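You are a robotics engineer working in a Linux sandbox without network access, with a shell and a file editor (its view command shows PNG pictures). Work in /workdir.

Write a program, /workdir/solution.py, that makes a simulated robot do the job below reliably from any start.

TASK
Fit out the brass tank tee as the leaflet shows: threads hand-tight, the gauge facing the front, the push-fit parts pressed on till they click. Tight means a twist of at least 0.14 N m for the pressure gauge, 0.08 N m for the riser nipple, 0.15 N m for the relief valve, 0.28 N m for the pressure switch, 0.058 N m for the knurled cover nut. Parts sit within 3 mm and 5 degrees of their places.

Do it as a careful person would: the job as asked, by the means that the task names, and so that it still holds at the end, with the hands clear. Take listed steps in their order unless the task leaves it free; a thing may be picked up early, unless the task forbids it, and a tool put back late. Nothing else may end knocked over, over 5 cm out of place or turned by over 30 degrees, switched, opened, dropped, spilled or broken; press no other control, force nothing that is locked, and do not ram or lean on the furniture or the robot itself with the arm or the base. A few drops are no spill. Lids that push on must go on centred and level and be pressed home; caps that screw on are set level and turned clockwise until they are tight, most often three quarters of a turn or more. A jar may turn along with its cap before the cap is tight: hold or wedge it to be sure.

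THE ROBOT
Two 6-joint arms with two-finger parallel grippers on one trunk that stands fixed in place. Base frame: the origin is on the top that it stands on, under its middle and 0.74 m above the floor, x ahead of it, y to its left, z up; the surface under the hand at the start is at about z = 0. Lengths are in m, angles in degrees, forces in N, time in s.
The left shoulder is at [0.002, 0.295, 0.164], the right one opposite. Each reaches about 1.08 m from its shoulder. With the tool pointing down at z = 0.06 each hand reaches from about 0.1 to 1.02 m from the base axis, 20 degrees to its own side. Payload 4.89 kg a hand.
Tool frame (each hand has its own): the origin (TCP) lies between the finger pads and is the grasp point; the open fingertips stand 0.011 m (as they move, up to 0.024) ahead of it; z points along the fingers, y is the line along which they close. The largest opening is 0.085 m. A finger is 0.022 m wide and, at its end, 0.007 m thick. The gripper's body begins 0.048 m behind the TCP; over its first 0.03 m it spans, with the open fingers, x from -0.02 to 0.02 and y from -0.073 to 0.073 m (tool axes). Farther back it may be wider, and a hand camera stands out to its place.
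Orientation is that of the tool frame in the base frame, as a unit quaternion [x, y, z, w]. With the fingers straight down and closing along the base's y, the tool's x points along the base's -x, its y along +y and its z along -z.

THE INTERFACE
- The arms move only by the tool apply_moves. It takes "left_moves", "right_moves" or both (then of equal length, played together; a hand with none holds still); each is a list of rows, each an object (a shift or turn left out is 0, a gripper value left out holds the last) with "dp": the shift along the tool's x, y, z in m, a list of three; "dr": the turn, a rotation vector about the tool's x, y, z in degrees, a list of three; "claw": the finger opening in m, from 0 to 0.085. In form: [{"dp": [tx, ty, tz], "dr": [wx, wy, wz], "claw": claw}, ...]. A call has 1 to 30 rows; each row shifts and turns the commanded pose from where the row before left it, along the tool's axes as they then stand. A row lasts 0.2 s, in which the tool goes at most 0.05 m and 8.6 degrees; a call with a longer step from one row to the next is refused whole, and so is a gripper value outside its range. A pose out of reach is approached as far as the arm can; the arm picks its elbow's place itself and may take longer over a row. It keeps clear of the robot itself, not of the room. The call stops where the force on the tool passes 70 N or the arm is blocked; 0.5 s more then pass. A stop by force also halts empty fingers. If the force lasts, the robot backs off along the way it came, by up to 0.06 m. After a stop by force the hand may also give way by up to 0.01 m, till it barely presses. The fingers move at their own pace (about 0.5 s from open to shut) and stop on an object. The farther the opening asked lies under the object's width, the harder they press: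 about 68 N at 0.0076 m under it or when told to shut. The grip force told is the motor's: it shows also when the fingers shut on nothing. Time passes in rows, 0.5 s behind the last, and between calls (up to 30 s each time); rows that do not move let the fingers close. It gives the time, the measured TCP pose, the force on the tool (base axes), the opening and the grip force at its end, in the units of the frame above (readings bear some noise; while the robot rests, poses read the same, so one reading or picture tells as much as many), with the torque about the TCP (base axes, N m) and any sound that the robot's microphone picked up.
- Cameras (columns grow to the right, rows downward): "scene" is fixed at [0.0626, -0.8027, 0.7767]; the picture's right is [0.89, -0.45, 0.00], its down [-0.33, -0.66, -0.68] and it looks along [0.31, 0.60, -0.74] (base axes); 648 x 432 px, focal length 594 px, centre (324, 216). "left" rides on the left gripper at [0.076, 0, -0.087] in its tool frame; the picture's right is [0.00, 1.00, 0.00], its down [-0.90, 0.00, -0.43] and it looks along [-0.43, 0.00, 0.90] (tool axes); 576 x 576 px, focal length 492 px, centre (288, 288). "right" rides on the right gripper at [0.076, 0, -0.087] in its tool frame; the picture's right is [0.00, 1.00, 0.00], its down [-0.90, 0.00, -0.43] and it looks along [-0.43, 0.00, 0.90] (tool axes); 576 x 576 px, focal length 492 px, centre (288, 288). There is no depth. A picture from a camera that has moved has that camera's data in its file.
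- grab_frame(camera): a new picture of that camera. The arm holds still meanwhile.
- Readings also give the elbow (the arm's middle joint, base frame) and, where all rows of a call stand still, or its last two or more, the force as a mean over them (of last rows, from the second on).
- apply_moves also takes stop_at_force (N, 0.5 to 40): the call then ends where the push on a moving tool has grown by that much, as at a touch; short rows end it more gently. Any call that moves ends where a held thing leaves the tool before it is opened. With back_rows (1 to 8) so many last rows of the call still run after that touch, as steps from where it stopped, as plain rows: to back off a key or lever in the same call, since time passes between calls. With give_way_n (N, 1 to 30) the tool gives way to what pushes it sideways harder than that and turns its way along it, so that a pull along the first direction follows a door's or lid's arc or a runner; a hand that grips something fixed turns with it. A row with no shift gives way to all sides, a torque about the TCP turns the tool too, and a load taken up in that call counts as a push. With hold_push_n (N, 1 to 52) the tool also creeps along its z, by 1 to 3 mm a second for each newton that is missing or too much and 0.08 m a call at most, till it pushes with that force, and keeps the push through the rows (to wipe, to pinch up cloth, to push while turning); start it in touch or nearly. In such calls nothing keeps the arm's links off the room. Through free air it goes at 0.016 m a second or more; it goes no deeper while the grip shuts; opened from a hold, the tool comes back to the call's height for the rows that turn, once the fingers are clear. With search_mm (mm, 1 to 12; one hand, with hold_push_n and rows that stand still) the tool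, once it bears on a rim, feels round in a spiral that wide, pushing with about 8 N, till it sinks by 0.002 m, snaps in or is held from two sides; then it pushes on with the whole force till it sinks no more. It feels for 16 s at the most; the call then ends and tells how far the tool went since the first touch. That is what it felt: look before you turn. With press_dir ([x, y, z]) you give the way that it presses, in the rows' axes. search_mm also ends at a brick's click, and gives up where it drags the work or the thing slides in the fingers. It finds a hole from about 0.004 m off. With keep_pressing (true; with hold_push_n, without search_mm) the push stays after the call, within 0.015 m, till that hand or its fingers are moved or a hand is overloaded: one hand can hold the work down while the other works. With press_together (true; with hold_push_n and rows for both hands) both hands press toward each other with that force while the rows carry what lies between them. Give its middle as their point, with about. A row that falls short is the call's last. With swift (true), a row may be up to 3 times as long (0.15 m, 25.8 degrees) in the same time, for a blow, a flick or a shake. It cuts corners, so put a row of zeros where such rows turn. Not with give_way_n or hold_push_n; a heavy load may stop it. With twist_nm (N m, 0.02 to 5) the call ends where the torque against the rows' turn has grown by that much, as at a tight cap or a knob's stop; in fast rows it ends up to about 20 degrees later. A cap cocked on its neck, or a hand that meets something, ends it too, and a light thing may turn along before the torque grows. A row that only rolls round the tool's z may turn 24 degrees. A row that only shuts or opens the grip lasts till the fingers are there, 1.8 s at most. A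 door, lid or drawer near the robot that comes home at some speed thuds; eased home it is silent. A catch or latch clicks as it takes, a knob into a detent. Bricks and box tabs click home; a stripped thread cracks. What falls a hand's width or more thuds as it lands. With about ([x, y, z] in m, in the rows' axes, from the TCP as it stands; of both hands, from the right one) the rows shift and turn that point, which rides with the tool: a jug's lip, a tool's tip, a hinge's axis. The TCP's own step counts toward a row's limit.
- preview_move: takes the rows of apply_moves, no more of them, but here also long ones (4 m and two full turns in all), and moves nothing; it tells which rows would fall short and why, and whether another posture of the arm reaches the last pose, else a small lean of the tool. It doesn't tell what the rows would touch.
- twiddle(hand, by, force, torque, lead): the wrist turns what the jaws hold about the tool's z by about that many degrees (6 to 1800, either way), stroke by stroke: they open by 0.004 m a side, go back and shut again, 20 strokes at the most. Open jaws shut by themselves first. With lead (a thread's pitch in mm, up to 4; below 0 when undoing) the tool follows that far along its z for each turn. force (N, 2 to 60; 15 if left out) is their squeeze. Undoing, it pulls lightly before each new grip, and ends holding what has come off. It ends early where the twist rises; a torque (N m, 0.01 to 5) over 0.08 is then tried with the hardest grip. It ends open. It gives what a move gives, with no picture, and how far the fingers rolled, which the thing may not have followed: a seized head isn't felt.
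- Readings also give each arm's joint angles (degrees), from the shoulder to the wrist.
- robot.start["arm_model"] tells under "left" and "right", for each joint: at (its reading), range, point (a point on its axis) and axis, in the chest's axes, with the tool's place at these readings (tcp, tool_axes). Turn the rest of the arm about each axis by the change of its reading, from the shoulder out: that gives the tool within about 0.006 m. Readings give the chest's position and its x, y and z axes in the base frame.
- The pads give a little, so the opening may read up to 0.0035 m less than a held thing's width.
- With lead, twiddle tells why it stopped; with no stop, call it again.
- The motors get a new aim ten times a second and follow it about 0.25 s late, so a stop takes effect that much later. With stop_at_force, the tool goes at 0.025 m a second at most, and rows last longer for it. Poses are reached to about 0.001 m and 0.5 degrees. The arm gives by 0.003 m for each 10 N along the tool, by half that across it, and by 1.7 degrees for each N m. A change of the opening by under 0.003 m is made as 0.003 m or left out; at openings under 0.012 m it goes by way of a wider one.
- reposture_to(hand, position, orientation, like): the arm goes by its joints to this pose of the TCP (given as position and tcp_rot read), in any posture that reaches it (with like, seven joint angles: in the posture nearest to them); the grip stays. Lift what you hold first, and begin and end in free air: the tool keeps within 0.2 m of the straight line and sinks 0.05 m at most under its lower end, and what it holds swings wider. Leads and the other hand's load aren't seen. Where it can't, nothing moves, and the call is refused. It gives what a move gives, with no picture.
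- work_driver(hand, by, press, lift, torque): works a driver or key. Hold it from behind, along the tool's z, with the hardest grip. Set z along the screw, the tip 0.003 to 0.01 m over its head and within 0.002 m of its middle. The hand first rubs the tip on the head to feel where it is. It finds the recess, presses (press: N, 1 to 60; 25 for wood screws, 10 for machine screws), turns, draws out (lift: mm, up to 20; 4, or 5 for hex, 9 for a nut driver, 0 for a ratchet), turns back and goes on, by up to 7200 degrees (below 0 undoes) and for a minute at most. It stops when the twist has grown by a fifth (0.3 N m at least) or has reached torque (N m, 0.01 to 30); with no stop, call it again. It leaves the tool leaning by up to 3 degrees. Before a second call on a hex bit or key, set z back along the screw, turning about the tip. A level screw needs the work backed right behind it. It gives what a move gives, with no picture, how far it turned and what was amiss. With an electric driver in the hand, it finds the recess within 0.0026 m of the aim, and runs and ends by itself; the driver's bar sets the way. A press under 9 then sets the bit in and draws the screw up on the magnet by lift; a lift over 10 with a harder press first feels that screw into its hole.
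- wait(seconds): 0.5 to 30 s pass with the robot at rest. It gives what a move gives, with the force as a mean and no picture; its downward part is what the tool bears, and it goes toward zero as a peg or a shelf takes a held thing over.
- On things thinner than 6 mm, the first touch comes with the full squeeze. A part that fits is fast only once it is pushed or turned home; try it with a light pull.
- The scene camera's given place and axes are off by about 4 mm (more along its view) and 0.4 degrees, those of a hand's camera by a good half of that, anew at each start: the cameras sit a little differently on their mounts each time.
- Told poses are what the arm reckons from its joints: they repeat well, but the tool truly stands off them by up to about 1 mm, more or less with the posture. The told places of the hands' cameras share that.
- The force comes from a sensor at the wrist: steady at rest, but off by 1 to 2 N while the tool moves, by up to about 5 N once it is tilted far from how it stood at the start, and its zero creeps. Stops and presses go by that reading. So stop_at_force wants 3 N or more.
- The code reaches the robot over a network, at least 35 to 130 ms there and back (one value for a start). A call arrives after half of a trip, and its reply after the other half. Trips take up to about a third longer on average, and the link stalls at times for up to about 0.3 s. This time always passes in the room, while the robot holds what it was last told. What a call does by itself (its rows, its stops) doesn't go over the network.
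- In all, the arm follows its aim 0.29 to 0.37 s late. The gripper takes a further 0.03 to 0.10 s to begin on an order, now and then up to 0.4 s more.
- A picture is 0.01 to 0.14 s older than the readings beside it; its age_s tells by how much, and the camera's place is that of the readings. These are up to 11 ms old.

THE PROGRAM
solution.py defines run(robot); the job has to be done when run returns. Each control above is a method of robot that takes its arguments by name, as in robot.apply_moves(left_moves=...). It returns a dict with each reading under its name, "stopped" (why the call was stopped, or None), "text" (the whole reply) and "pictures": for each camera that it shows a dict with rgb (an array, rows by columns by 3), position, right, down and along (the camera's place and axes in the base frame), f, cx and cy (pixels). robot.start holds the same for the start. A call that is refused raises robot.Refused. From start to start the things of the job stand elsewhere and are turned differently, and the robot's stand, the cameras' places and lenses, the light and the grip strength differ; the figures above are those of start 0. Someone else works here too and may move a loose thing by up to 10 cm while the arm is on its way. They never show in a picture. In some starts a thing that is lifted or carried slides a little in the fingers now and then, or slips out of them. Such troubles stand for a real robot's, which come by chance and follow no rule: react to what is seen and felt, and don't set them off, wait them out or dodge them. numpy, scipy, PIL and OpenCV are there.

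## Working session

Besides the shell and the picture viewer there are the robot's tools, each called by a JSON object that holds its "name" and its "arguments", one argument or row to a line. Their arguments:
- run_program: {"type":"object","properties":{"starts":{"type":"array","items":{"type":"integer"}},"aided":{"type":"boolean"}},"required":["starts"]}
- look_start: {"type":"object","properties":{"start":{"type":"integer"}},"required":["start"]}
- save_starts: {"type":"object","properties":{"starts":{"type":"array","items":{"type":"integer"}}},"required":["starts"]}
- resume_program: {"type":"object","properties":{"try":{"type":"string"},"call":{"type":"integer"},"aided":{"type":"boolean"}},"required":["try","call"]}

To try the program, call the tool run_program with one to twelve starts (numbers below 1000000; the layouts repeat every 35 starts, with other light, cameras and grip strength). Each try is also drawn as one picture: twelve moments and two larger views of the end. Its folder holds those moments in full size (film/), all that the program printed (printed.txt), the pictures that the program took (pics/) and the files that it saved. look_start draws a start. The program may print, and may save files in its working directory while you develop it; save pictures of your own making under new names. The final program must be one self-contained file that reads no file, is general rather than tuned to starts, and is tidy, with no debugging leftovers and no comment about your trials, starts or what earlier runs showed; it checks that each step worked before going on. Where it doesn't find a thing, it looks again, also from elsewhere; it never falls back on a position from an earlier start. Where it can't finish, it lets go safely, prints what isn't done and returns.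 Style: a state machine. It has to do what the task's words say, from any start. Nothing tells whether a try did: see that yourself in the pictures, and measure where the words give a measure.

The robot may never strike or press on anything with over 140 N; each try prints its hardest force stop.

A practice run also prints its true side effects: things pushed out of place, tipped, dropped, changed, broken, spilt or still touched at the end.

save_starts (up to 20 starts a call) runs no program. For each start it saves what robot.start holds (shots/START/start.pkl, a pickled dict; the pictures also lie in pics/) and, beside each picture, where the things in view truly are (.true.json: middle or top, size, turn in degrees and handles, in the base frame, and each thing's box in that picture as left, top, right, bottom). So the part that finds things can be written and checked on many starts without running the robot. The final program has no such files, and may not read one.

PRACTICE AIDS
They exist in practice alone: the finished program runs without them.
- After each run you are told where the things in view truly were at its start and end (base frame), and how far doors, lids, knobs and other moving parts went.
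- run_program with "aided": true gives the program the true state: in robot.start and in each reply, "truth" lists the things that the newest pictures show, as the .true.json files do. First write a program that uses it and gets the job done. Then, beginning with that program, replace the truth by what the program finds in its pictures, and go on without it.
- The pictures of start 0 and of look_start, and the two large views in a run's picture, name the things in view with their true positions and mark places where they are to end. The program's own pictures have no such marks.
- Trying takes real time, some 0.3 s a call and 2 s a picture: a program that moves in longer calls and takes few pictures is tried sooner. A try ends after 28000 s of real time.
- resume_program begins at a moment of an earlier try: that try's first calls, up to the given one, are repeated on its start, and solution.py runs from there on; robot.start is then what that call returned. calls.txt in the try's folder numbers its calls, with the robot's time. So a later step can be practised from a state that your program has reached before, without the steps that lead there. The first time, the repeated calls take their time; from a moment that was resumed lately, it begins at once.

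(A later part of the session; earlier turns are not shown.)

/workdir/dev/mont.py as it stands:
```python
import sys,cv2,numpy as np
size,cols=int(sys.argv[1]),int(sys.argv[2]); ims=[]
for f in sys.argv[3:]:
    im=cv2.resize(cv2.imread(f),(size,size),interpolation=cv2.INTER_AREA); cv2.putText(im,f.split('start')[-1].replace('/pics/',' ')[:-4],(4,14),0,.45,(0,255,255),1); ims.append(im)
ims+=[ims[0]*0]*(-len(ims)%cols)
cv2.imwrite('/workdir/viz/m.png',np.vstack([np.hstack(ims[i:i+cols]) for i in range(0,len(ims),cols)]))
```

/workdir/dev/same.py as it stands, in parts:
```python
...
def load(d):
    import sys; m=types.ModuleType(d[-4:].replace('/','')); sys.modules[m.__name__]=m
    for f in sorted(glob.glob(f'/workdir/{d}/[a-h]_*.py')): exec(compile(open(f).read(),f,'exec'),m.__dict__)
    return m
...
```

View /workdir/viz/ends056.png

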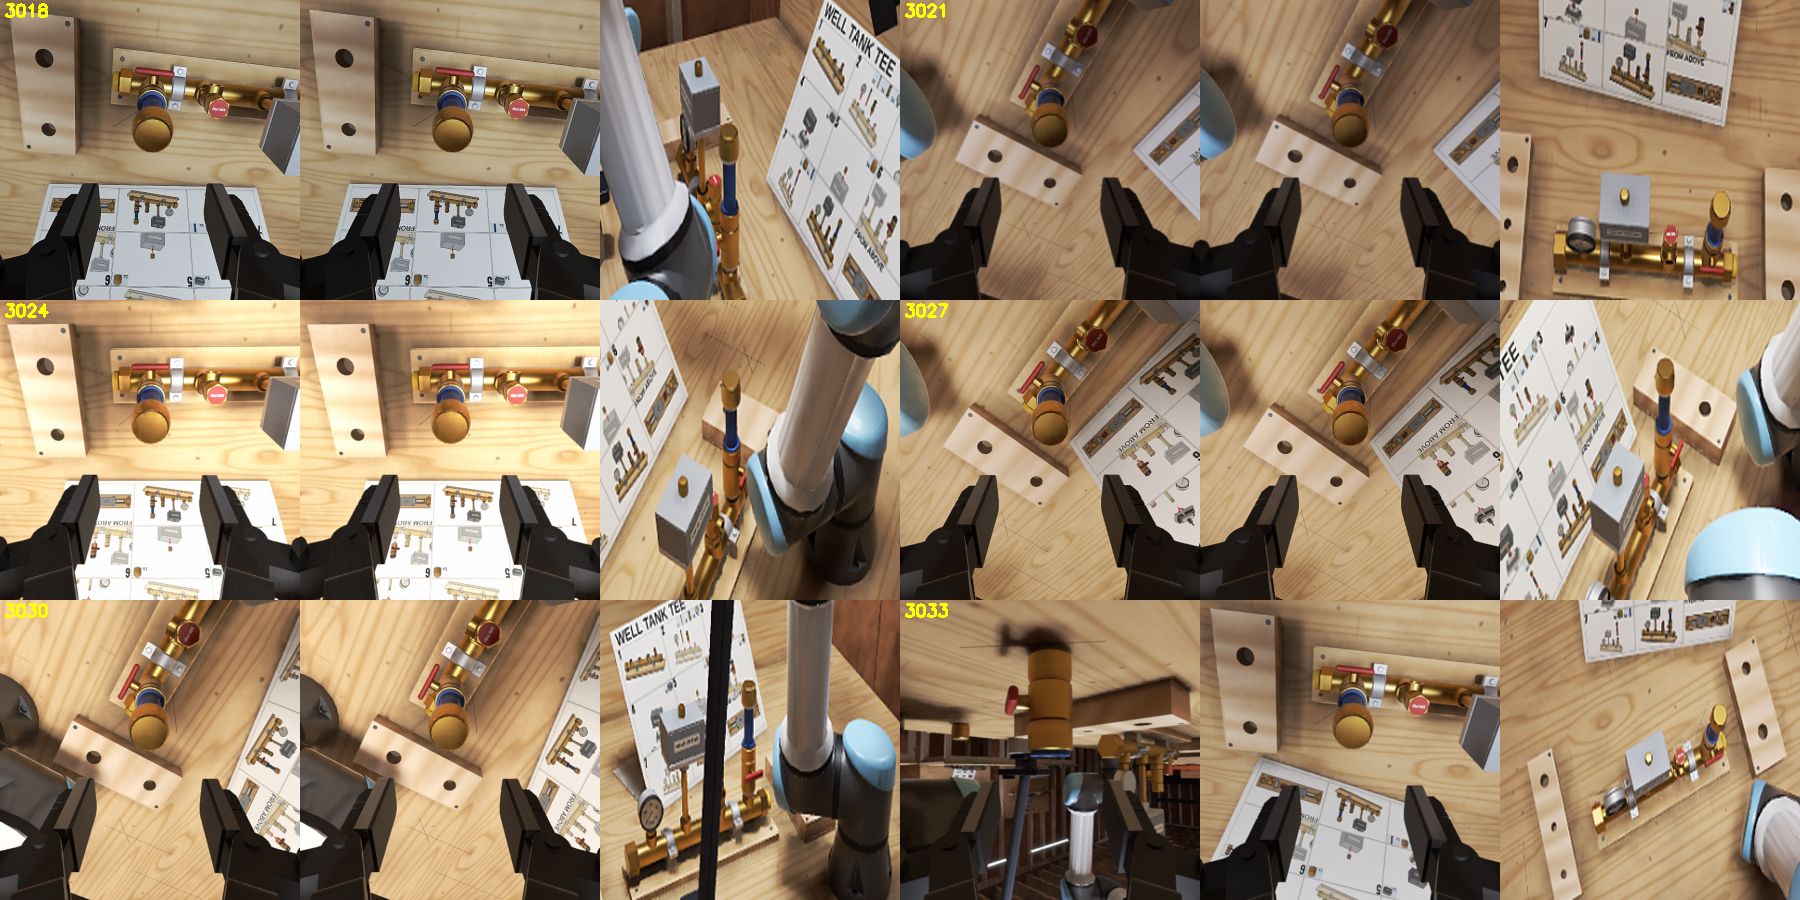

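```bash
cd /workdir; python3 - <<'E'
import glob, json, numpy as np, cv2
def uv(j,pt):
    d=pt-np.array(j['position']); z=d@j['along']; return np.array([d@j['right'],d@j['down']])/max(z,1e-3)*j['f']+[j['cx'],j['cy']],z
rows=[]
for run in ['055_start3000','055_start3012']:
    fs=sorted(glob.glob(f'runs/{run}/pics/*.png'), key=lambda f:int(f.split('/')[-1].split('_')[0]))
    C=[(f,json.load(open(f[:-4]+'.json'))) for f in fs]
    last=C[-1][1]; p=np.array(last['position']); a=np.array(last['along']); cap=p+a*(0.25-p[2])/a[2]
    tee=np.array([min((.2665,.3165),key=lambda x:abs(x-cap[0])), min((-.2,-.15,-.1,-.05),key=lambda y:abs(y-.125-cap[1])),0])
    print(run,tee)
    ims=[]
    for name,q in (('gauge',tee+[0,.125,.12]),('nut',tee+[0,.04,.255])):
        good=[f for f,j in C if 'scene' not in f and uv(j,q)[1]>0.05 and uv(j,q)[1]<.4 and (np.abs(uv(j,q)[0]-[288,220])<[230,190]).all()]
        print(name,[g.split('/')[-1] for g in good])
        for f in good[-2:]:
            im=cv2.resize(cv2.imread(f),(400,400),interpolation=cv2.INTER_AREA); cv2.putText(im,run[-4:]+' '+name+' '+f.split('/')[-1],(4,16),0,.5,(0,255,255),1); ims.append(im)
    ims+=[ims[0]*0]*(4-len(ims))
    rows.append(np.hstack(ims))
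cv2.imwrite('viz/hidden.png',np.vstack(rows))
E
grep -n "did not get there" solution.py; grep -n "^class \|^def \|    def " solution.py
```

```text
055_start3000 [ 0.3165 -0.05    0.    ]
gauge ['032_left.png', '072_left.png', '137_left.png', '151_left.png', '201_left.png', '276_right.png', '350_right.png', '366_right.png', '371_right.png', '471_right.png', '538_right.png']
nut ['276_right.png', '350_right.png', '366_right.png', '371_right.png', '471_right.png', '538_right.png']
055_start3012 [ 0.2665 -0.1     0.    ]
gauge ['031_left.png', '082_left.png', '145_left.png', '160_left.png', '227_left.png', '316_left.png', '391_left.png', '406_right.png', '411_right.png', '422_right.png', '495_right.png']
nut ['316_left.png', '391_left.png', '406_right.png', '411_right.png', '422_right.png', '495_right.png']
746:                raise Setback(f'the {self.name} arm did not get there: {stopped}')
31:class Setback(Exception):
35:def shift(x=0.0, y=0.0, z=0.0):
41:def turn(axis, degrees):
47:def inverse(pose):
51:def apply(pose, points):
55:def unit(vectors):
59:def rotation_vector(pose):
63:def nudge(step):
68:def deviation(pose, other):
74:def heading(pose):
79:def wrap(degrees, period=360.0):
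83:def between(start, end, stride, sweep):
91:class Solid:
100:def block(colour, xs, ys, zs, sharp=True):
106:def drum(colour, width, span, axis='z', at=(0, 0, 0), sharp=True):
113:class Shape:
120:    def __init__(self, solids, colour=None, sided=False, labelled=False):
128:    def placed(self, pose):
131:    def local(self, points):
134:    def distances(self, points):
141:    def hits(self, eye, rays, shrink=0.0):
155:    def in_sight(self, eye, points, shrink=0.0004):
158:    def outline(self, eye, spacing):
186:    def skin(self, spacing):
206:    def middle(self):
210:    def size(self):
214:    def corners(self):
218:    def rests(self):
230:    def resting(self, up):
236:    def looks(self):
248:def lathe(axis, at, start, *sections):
254:def screws(top, *places):
258:def port(y, bore, boss):
262:def clamp(y):
317:class Handle:
324:    def grip(self, yaw, lean, back=0.0, aside=0.0):
330:class Step:
345:    def width(self):
349:    def jaws(self):
389:def fingertip(opening):
394:def gripper_balls(opening):
408:def knuckle_line(opening):
414:class Arm:
423:    def __init__(self, model, chest):
436:    def joints(self, reading):
440:    def reading(self, joints):
444:    def reach(self, joints):
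449:    def forward(self, joints):
454:        def along(angle):
474:    def solve(self, poses):
519:class Thing:
530:    def skin(self):
534:class Hand:
537:    def __init__(self, cell, name):
545:    def reading(self, key):
549:    def measured(self):
555:    def joints(self):
559:    def opening(self):
563:    def other(self):
566:    def balls(self, joints, opening=None, hold=None):
577:    def room(self, joints, gap, opening=None, hold=None, without=(), alone=False, arms_gap=ARMS_GAP):
608:    def can_pan(self, joints):
614:    def send(self, rows, **options):
626:    def follow(self, poses, **options):
647:    def line(self, pose, stride=0.03, sweep=6.0, **options):
650:    def grip(self, opening):
653:    def swing(self, *stations):
666:    def raised(self, joints, height):
671:    def route(self, goal, **leeway):
678:        def free(*stations):
703:    def parking(self):
707:    def unfold(self):
719:    def park(self, places=None):
725:    def make_way(self, spots, radii):
727:        def spare(joints):
738:    def run(self, legs):
748:    def travel(self, pose, then=(), sight=np.empty((0, 3))):
768:    def withdraw(self):
776:class Cell:
779:    def __init__(self, robot):
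787:    def call(self, tool, **arguments):
794:    def scenery(self, *without):
799:    def over_tee(self, point):
802:    def obstacles(self, *without):
834:def sample(image, pixels):
841:class View:
844:    def __init__(self, hand, joints):
851:    def pose(self):
855:    def eye(self):
858:    def project(self, points):
862:    def frames(self, pixels):
865:    def shows(self, points, others, margin=-0.0004):
875:class Picture(View):
878:    def __init__(self, hand, data=None):
889:    def tints(self):
908:    def spots(self, colour, height, spacing):
916:    def colouring(self, shape, poses, others=None):
937:    def outline(self, shape, pose, others):
945:    def edges(self, points, ways, reach):
960:    def leverage(self, points, normals, frame):
965:    def support(self, shape, pose, others):
973:    def likeness(self, shape, pose, others):
978:    def confirms(self, shape, pose, others):
983:def fit(shape, pose, pictures, others, spread, slack, axes=np.eye(4), calibrate=False):
1014:def refit(shape, pose, picture, others, spread, slack, axes=np.eye(4)):
1020:def fit_heading(shape, pose, picture, others, spread, reach):
1027:def fit_label(shape, pose, picture, others):
1045:def fit_in_hand(shape, hold, picture, others):
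1049:    def attempt(sunk, swing, spread, slack, handicap):
1062:def spun(shape, pose, picture, others, spread):
1073:def guesses(shape, rests, yaws, picture, others, allowed):
1111:def sightings(shape, poses, picture, others):
1121:def agreed(shape, poses, pictures, others):
1130:def ranked(shape, poses, pictures, others):
1150:class Plan:
1160:def grasp(height, yaw, lean=0.0, back=0.0):
1165:def opened(width, margin=ROOMY):
1169:def enfolds(shape, handle, grip):
1179:def clear_approach(hand, pose, width, thing, margin=ROOMY):
1190:def way_in(hand, grip, width, thing):
1196:def strain(hand, poses):
1204:def fitting_plans(cell, step, seat):
1229:def free_spots(cell, thing):
1242:def resting_place(cell, hand, width):
1253:def bench_grips(shape, step, rest, next_rest):
1276:def moving_plans(cell, step):
1305:def shove_starts(cell, skin, way):
1322:def shoving_plans(cell, step):
1353:def look(cell, points, distance, others, hands=None, yaws=range(0, 360, 30), avoid=()):
1381:def on_bench(cell, points):
1388:def sweep(cell, near, distance, album):
1411:def around(shape, pose):
1415:def locate(cell, thing, rests, yaws=ANY_WAY, shape=None, album=None, distances=(0.52, 0.33), likely=()):
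1428:    def seen(picture, *hints):
1432:    def hints():
1472:def calibrate(hand):
1495:def survey(cell, album):
1503:    def stock(name):
1522:def usual_rests(cell, thing):
1531:def propped_rests(cell, thing):
1536:def track(cell, thing, hand):
1563:class Job:
1572:    def __init__(self, robot):
1580:    def step(self):
1584:    def thing(self):
1588:    def seat(self):
1592:    def hand(self):
1596:    def held(self):
1600:    def height(self):
1604:    def lag(self):
1609:    def give(self):
1614:    def askew(self):
1618:    def run(self):
1631:    def look_around(self):
1645:    def find(self):
1670:    def inspect(self):
1682:    def choose_grip(self):
1695:    def pick(self):
1722:    def shove(self):
1747:    def carry(self):
1765:    def set_down(self):
1778:    def slide_on(self):
1790:    def start_thread(self):
1803:    def tighten(self):
1824:    def unscrew(self):
1836:    def press(self):
1853:    def swivel(self):
1860:    def release(self):
1866:    def check(self):
1883:    def go_on(self):
1888:    def recover(self):
1908:    def finish(self):
1922:    def refusal(self, why):
1930:    def front_view(self):
1934:    def see_heading(self, picture):
1943:    def take(self, hold, width):
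1952:    def let_go(self, pose):
1957:    def lift(self, force, further=0.06):
1964:    def lower(self):
1971:    def push(self, force, search):
1977:    def turn_part(self, degrees, stride, twist):
1984:    def regrip(self, foot, sense):
2001:def run(robot):
```

View /workdir/viz/hidden.png

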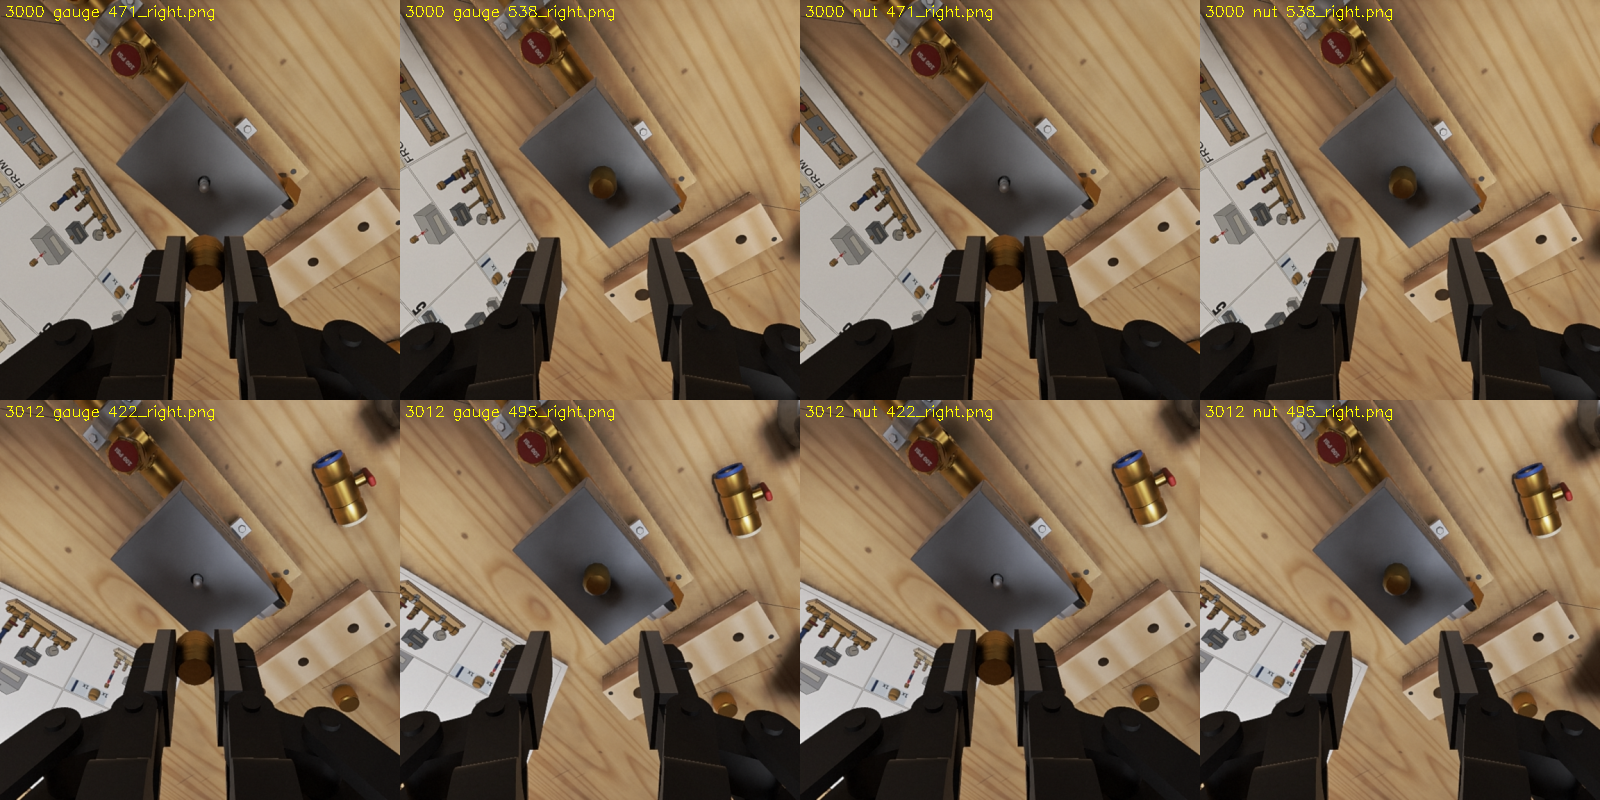

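View /workdir/runs/056_start3021/film.png

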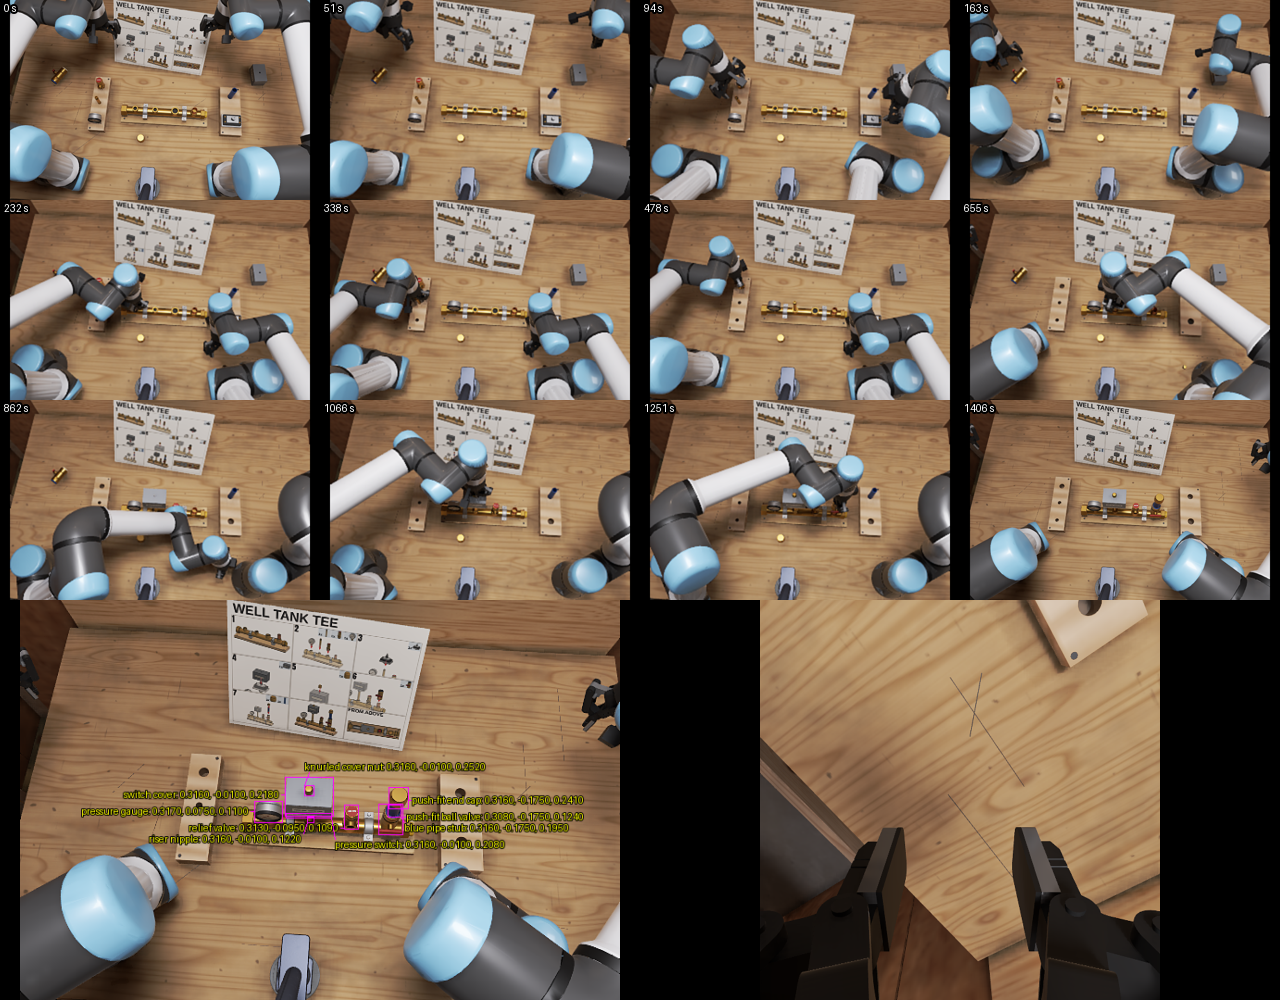

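```bash
cd /workdir; python3 dev/mont.py 400 4 runs/055_start3000/pics/072_left.png runs/055_start3000/pics/201_left.png runs/055_start3012/pics/082_left.png runs/055_start3012/pics/227_left.png; sed -n 530,832p solution.py
```

```text
    def skin(self):
        return apply(self.pose, self.shape.skin(self.shape.size / 8)[0])


class Hand:
    """One arm with its gripper and camera. It keeps track of the commanded pose."""

    def __init__(self, cell, name):
        self.cell, self.name = cell, name
        self.arm = Arm(cell.robot.start['arm_model'][name], np.array(cell.robot.start['chest position']))
        self.pose = self.measured
        self.load = None
        self.mount = np.eye(4)  # how its camera truly sits, against how it is told to
        self.clicked = False

    def reading(self, key):
        return self.cell.reply[f'{self.name}_{key}']

    @property
    def measured(self):
        pose = shift(*self.reading('position'))
        pose[:3, :3] = Rotation.from_quat(self.reading('tcp_rot')).as_matrix()
        return pose

    @property
    def joints(self):
        return self.arm.joints(self.reading('joint angles'))

    @property
    def opening(self):
        return min(self.reading('grip_width'), 0.085)

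    @property
    def other(self):
        return next(hand for hand in self.cell.hands if hand is not self)

    def balls(self, joints, opening=None, hold=None):
        """Centres and radii of the balls of links, gripper and load, in this order."""
        tool = gripper_balls(self.opening if opening is None else opening)
        if hold is not None:
            shape, pose = hold
            points = apply(pose, shape.skin(0.012)[0])
            tool = np.r_[tool, np.c_[points, np.full(len(points), 0.003)]]
        poses, links = self.arm.forward(joints)
        carried = tool[:, :3] @ poses[:, :3, :3].transpose(0, 2, 1) + poses[:, None, :3, 3]
        return np.concatenate([links, carried], axis=1), np.r_[self.arm.radii, tool[:, 3]]

    def room(self, joints, gap, opening=None, hold=None, without=(), alone=False, arms_gap=ARMS_GAP):
        """Spare clearance beyond the shoulder at each row of joints. With alone, the other arm is taken to make way."""
        joints = np.atleast_2d(joints)
        if len(joints) > 32:
            halves = np.array_split(joints, 2)
            return np.concatenate([self.room(rows, gap, opening, hold, without, alone, arms_gap) for rows in halves])
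        spare = np.full(len(joints), -1.0)
        valid = ~np.isnan(joints).any(1)
        if not valid.any():
            return spare
        centres, radii = self.balls(joints[valid], opening, hold)
        link = np.r_[self.arm.link, np.full(len(radii) - len(self.arm.link), 8)]
        padded = radii + np.where(link < 8, LINK_GAP, gap)
        moving, outer, inner = link > 0, link >= 5, link <= 2
        # From other things the forearm needs a wider berth, also beyond the wrist.
        berth = np.r_[(padded + 0.024 * (link == 4))[link > 1], 0.05]
        overhang = np.einsum('k,nkj->nj', [-0.23, 1.23], centres[:, link == 4][:, [0, -1]])
        spots = np.concatenate([centres[:, link > 1], overhang[:, None]], axis=1)
        things = self.cell.obstacles(*without).distances(spots.reshape(-1, 3))
        gaps = [things.min(0).reshape(len(centres), -1) - berth, self.arm.reach(joints[valid, None]) - 0.11]
        others, other_radii = self.other.balls(self.other.joints)
        count = (self.other.arm.link == 0).sum() if alone else len(other_radii)
        pairs = [(moving, radii + arms_gap, others[:, :count], other_radii[:count]),
                 (outer, padded + 0.012, centres[:, inner], radii[inner]),
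                 (link == 8, padded + 0.01, centres[:, link == 4], radii[link == 4])]
        for mine, my_radii, theirs, their_radii in pairs:
            apart = np.linalg.norm(centres[:, mine, None] - theirs[:, None], axis=3)
            gaps.append((apart - their_radii).min(2) - my_radii[mine])
        spare[valid] = np.concatenate(gaps, axis=1).min(1)
        return spare

    def can_pan(self, joints):
        """Whether the shoulder housing clears everything on the way round to these joints."""
        links = self.arm.forward(np.linspace(self.joints, joints, 30))[1][:, self.arm.link == 1]
        spare = self.cell.obstacles().distances(links.reshape(-1, 3)).min(0).reshape(30, -1).min(1)
        return spare.min() >= min(Arm.LINKS[1][0] + SHOULDER_GAP, spare[0] - 0.001)

    def send(self, rows, **options):
        reply = self.cell.call('apply_moves', **{f'{self.name}_moves': rows}, **options)
        stopped = reply['stopped'] or ''
        self.clicked |= 'heard: snap' in reply['text']
        self.cell.jolted |= not options and ('blocked' in stopped or 'passed its limit' in stopped)
        if self.load and ('left the tool' in stopped or self.opening < 0.004):
            thing, self.load, self.pose = self.load, None, self.measured
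            thing.sure, thing.hold, thing.fell = False, None, self.pose[:3, 3]
            self.cell.jolted |= self.cell.over_tee(thing.fell)
            raise Setback(f'the {thing.name} slipped out of the fingers')
        return reply['stopped']

    def follow(self, poses, **options):
        """Run through poses, one a row. Returns why it was stopped, or None."""
        for first in range(0, len(poses), 28):
            rows = []
            for pose in poses[first:first + 28]:
                step = inverse(self.pose) @ pose
                rows.append({'dp': step[:3, 3].tolist(), 'dr': rotation_vector(step).tolist()})
                self.pose = pose
            stopped = self.send(rows + [{}] * (not options), **options)
            error = deviation(self.pose, self.measured)
            astray = np.linalg.norm(error[:3]) > 0.003 or np.linalg.norm(error[3:]) > 1.5
            if astray and 'out of reach' in self.cell.reply['text']:
                stopped = stopped or 'out of reach'
            if stopped or 'hold_push_n' in options:
                self.pose = self.measured
            elif not options:
                self.pose = self.pose @ nudge(error * (1.0 if astray else 0.3))
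            if stopped:
                return stopped
        return None

    def line(self, pose, stride=0.03, sweep=6.0, **options):
        return self.follow(between(self.pose, pose, stride, sweep), **options)

    def grip(self, opening):
        self.send([{'claw': float(np.clip(opening, 0, 0.085))}])

    def swing(self, *stations):
        """Rows of joints through the stations, spaced to suit the rows of a move."""
        path = []
        for start, end in zip(stations, stations[1:]):
            if np.abs(end - start).max() < 0.2:
                continue
            poses = self.arm.forward(np.linspace(start, end, 13))[0]
            stride = np.linalg.norm(np.diff(poses[:, :3, 3], axis=0), axis=1).max()
            sweep = Rotation.from_matrix(poses[:-1, :3, :3].transpose(0, 2, 1) @ poses[1:, :3, :3]).magnitude().max()
            count = int(12 * max(stride / 0.035, np.degrees(sweep) / 7.5)) + 1
            path.append(np.linspace(start, end, count + 1)[1:])
        return path

    def raised(self, joints, height):
        pose = self.arm.forward(joints)[0][0]
        lifted = self.arm.solve(shift(z=max(0.0, height - pose[2, 3])) @ pose)[0]
        return joints if np.isnan(lifted).any() else lifted

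    def route(self, goal, **leeway):
        """Legs of a free way to the goal joints: direct, over the top, or where detours grown from both ends meet."""
        ends, hold = np.array([self.joints, goal]), self.load and (self.load.shape, self.load.hold)
        at_ends = self.room(ends, TRAVEL_GAP, hold=hold, **leeway) - 0.001
        if at_ends[1] < -0.03 or not self.can_pan(goal):
            return None

        def free(*stations):
            path = np.concatenate([stations[:1], *self.swing(*stations)])
            least = np.minimum(0, (at_ends + 0.0005 * np.abs(path[:, None] - ends).max(2)).min(1))
            roomy = (self.room(path, TRAVEL_GAP, hold=hold, **leeway) >= least).all()
            return roomy and all(map(self.can_pan, stations))

        trees, dice = [[[end]] for end in ends], self.cell.dice
        for height in (0.0, 0.2, 0.28, 0.36, 0.44):
            out, back = ([end, self.raised(end, height)] for end in ends)
            if free(*out, *back[::-1]):
                return self.swing(*out, *back[::-1])
            for tree, branch in zip(trees, (out, back)):
                tree += [branch] * bool(free(*branch))
        for side in (0, 1) * 150:
            branch = trees[side][dice.integers(len(trees[side]))]
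            step = dice.normal(size=6) * [20, 15, 18, 12, 8, 30]
            branch = [*branch, np.clip(branch[-1] + step + np.eye(6)[3] * step[1:3].sum(), *JOINT_RANGE)]
            if free(*branch[-2:]):
                trees[side].append(branch)
                meeting = min(trees[1 - side], key=lambda other: np.linalg.norm((other[-1] - branch[-1])[:3]))
                if free(branch[-1], meeting[-1]):
                    return self.swing(*(meeting + branch[::-1] if side else branch + meeting[::-1]))
        return None

    @property
    def parking(self):
        places = PARKING * [-self.arm.side, 1, 1, 1, 1, 1]
        return places[self.room(places, TRAVEL_GAP) > 0]

    def unfold(self):
        """Bring an arm that stands in another posture into the elbow-up one."""
        for joints in islice(filter(self.can_pan, self.parking), 30):
            if self.arm.reach(self.joints) > 0.06 and self.joints[2] > 3 and abs(self.joints[4]) < 88:
                return
            pose = self.arm.forward(joints)[0][0]
            with suppress(Setback):
                self.cell.call('reposture_to', hand=self.name, position=pose[:3, 3].tolist(),
                               orientation=Rotation.from_matrix(pose[:3, :3]).as_quat().tolist(),
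                               like=self.arm.reading(joints).tolist())
                self.pose = self.measured

    def park(self, places=None):
        for goal in islice(filter(self.can_pan, self.parking if places is None else places), 8):
            legs = self.route(goal)
            if legs is not None:
                return self.run(legs)

    def make_way(self, spots, radii):
        """Park this arm clear of the balls that the other one needs."""
        def spare(joints):
            centres, own = self.balls(joints)
            apart, nearest = KDTree(spots).query(centres, 6)
            return ((apart - radii[nearest]).min(2) - own)[:, (self.arm.link == 0).sum():].min(1)

        now = spare(self.joints)[0]
        if now < 0.05:
            places = self.parking
            gains = np.minimum(spare(places), 0.08) - now - np.linspace(0.002, 0.012, len(places))
            self.park(places[np.argsort(-gains)[:(gains > 0).sum()]])

    def run(self, legs):
        for leg in legs:
            poses = self.arm.forward(leg)[0]
            stopped = self.follow(np.r_[between(self.pose, poses[0], 0.045, 8.0), poses[1:]])
            if not stopped and np.linalg.norm(self.pose[:3, 3] - poses[-1, :3, 3]) > 0.003:
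                stopped = self.line(poses[-1])
            if stopped:
                self.unfold()
                raise Setback(f'the {self.name} arm did not get there: {stopped}')

    def travel(self, pose, then=(), sight=np.empty((0, 3))):
        """Go to a pose through free air, once the other arm is clear of it, of the poses in then and of sight."""
        joints = self.arm.solve(np.array([pose, *then]))
        if np.isnan(joints[0]).any():
            raise Setback(f'out of reach of the {self.name} arm')
        for arms_gap in (ARMS_GAP, ARMS_GAP / 2):
            legs = self.route(joints[0], alone=True)
            if legs is None:
                break
            needed = np.concatenate([joints[~np.isnan(joints[:, 0])], *(leg[::2] for leg in legs)])
            centres, radii = self.balls(needed)
            self.other.make_way(np.r_[centres.reshape(-1, 3), sight],
                                np.r_[np.tile(radii, len(centres)), np.zeros(len(sight))])
            crowded = self.room(joints, -1, arms_gap=arms_gap) < np.minimum(self.room(joints, -1, alone=True), 0)
            legs = None if crowded.any() else self.route(joints[0], arms_gap=arms_gap)
            if legs is not None:
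                return self.run(legs)
            self.park()
        raise Setback(f'no free way for the {self.name} arm')

    def withdraw(self):
        """Draw the hand back along its fingers, as far as the arm reaches and nothing is in its way."""
        poses = between(self.pose, self.pose @ shift(z=-APPROACH), 0.005, 1)
        if self.follow(poses[~np.isnan(self.arm.solve(poses)[:, 0])], stop_at_force=15):
            self.cell.jolted |= self.cell.over_tee(self.pose[:3, 3])
            self.line(self.pose @ shift(z=0.004), 0.002, stop_at_force=15)


class Cell:
    """The robot, its latest readings and what is known of the bench."""

    def __init__(self, robot):
        self.robot, self.reply = robot, robot.start
        self.dice = np.random.default_rng(0)
        self.things = {name: Thing(name, shape) for name, shape in SHAPES.items()}
        self.hands = [Hand(self, 'left'), Hand(self, 'right')]
        self.jolted = False  # whether something may have knocked the fitted parts
        self.bad_spots = []  # where a part could not be set down or taken up

    def call(self, tool, **arguments):
        try:
            self.reply = {**self.reply, **getattr(self.robot, tool)(**arguments)}
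        except self.robot.Refused as refusal:
            raise Setback(f'{tool} was refused: {refusal}') from None
        return self.reply

    def scenery(self, *without):
        """All that is known to stand on the bench."""
        known = [t for t in self.things.values() if t.pose is not None and t.hold is None and t not in without]
        return Shape(ROOM + [solid for thing in known for solid in thing.shape.placed(thing.pose)])

    def over_tee(self, point):
        return (np.abs(apply(inverse(self.things['tee'].pose), point)[:2]) < (0.15, 0.27)).all()

    def obstacles(self, *without):
        unseen = [solid for name, solid in UNSEEN.items() if self.things[name].pose is None]
        return Shape(self.scenery(*without).solids + unseen)


# ---------------------------------------------------------------- seeing

# Spans of lightness, blueness and redness, as logarithms relative to the bench's wood.
TINTS = {
    'brass': ((-2.2, 0.3), (-2.0, -0.3), (-0.2, 0.55)),
    'grey': ((-1.4, 0.6), (0.14, 0.6), (-0.3, 0.0)),
    'dark': ((-4.0, -0.7), (0.05, 0.7), (-0.35, 0.08)),
    'drab': ((-4.0, 0.6), (0.12, 0.7), (-0.35, 0.03)),
    'blue': ((-3.0, 0.1), (0.52, 2.0), (-1.0, 0.05)),
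    'red': ((-2.2, 0.1), (-0.7, 0.3), (0.55, 1.5)),
}
COOL = {'grey', 'dark', 'drab'}
# How far a fit may be expected to move a pose: along x, y, z in m and about them in degrees.
UPRIGHT = (0.01, 0.01, 0.0001, 0.05, 0.05, 15)
TIPPED = (0.01, 0.01, 0.001, 6, 6, 15)
FALLEN = (0.01, 0.01, 0.003, 8, 8, 15)
SEATED = (0.0015, 0.0015, 0.0001, 0.05, 0.05, 8)
GRIPPED = (0.002, 0.0003, 0.0007, 0.1, 0.1, 0.1)
SLID = (0.003, 0.0003, 0.006, 0.1, 0.1, 0.1)
SWUNG = (0.005, 0.0003, 0.006, 0.5, 8, 0.3)
ROLLED = (0.0005, 0.0005, 0.0005, 0.3, 0.3, 8)
MOUNTING = (0.002, 0.002, 0.004, 0.3, 0.3, 0.3)
LABEL = np.array([(x, y, 0) for x, y in product(np.linspace(-0.0095, 0.0095, 39), repeat=2) if np.hypot(x, y) < 0.0096])
HINT, AGREED, SURE = 0.27, 0.34, 0.42  # likenesses: worth a closer look; found from three sides; found from one
CLEAR = 0.54  # so much of an outline on edges is believed whatever its colours
```

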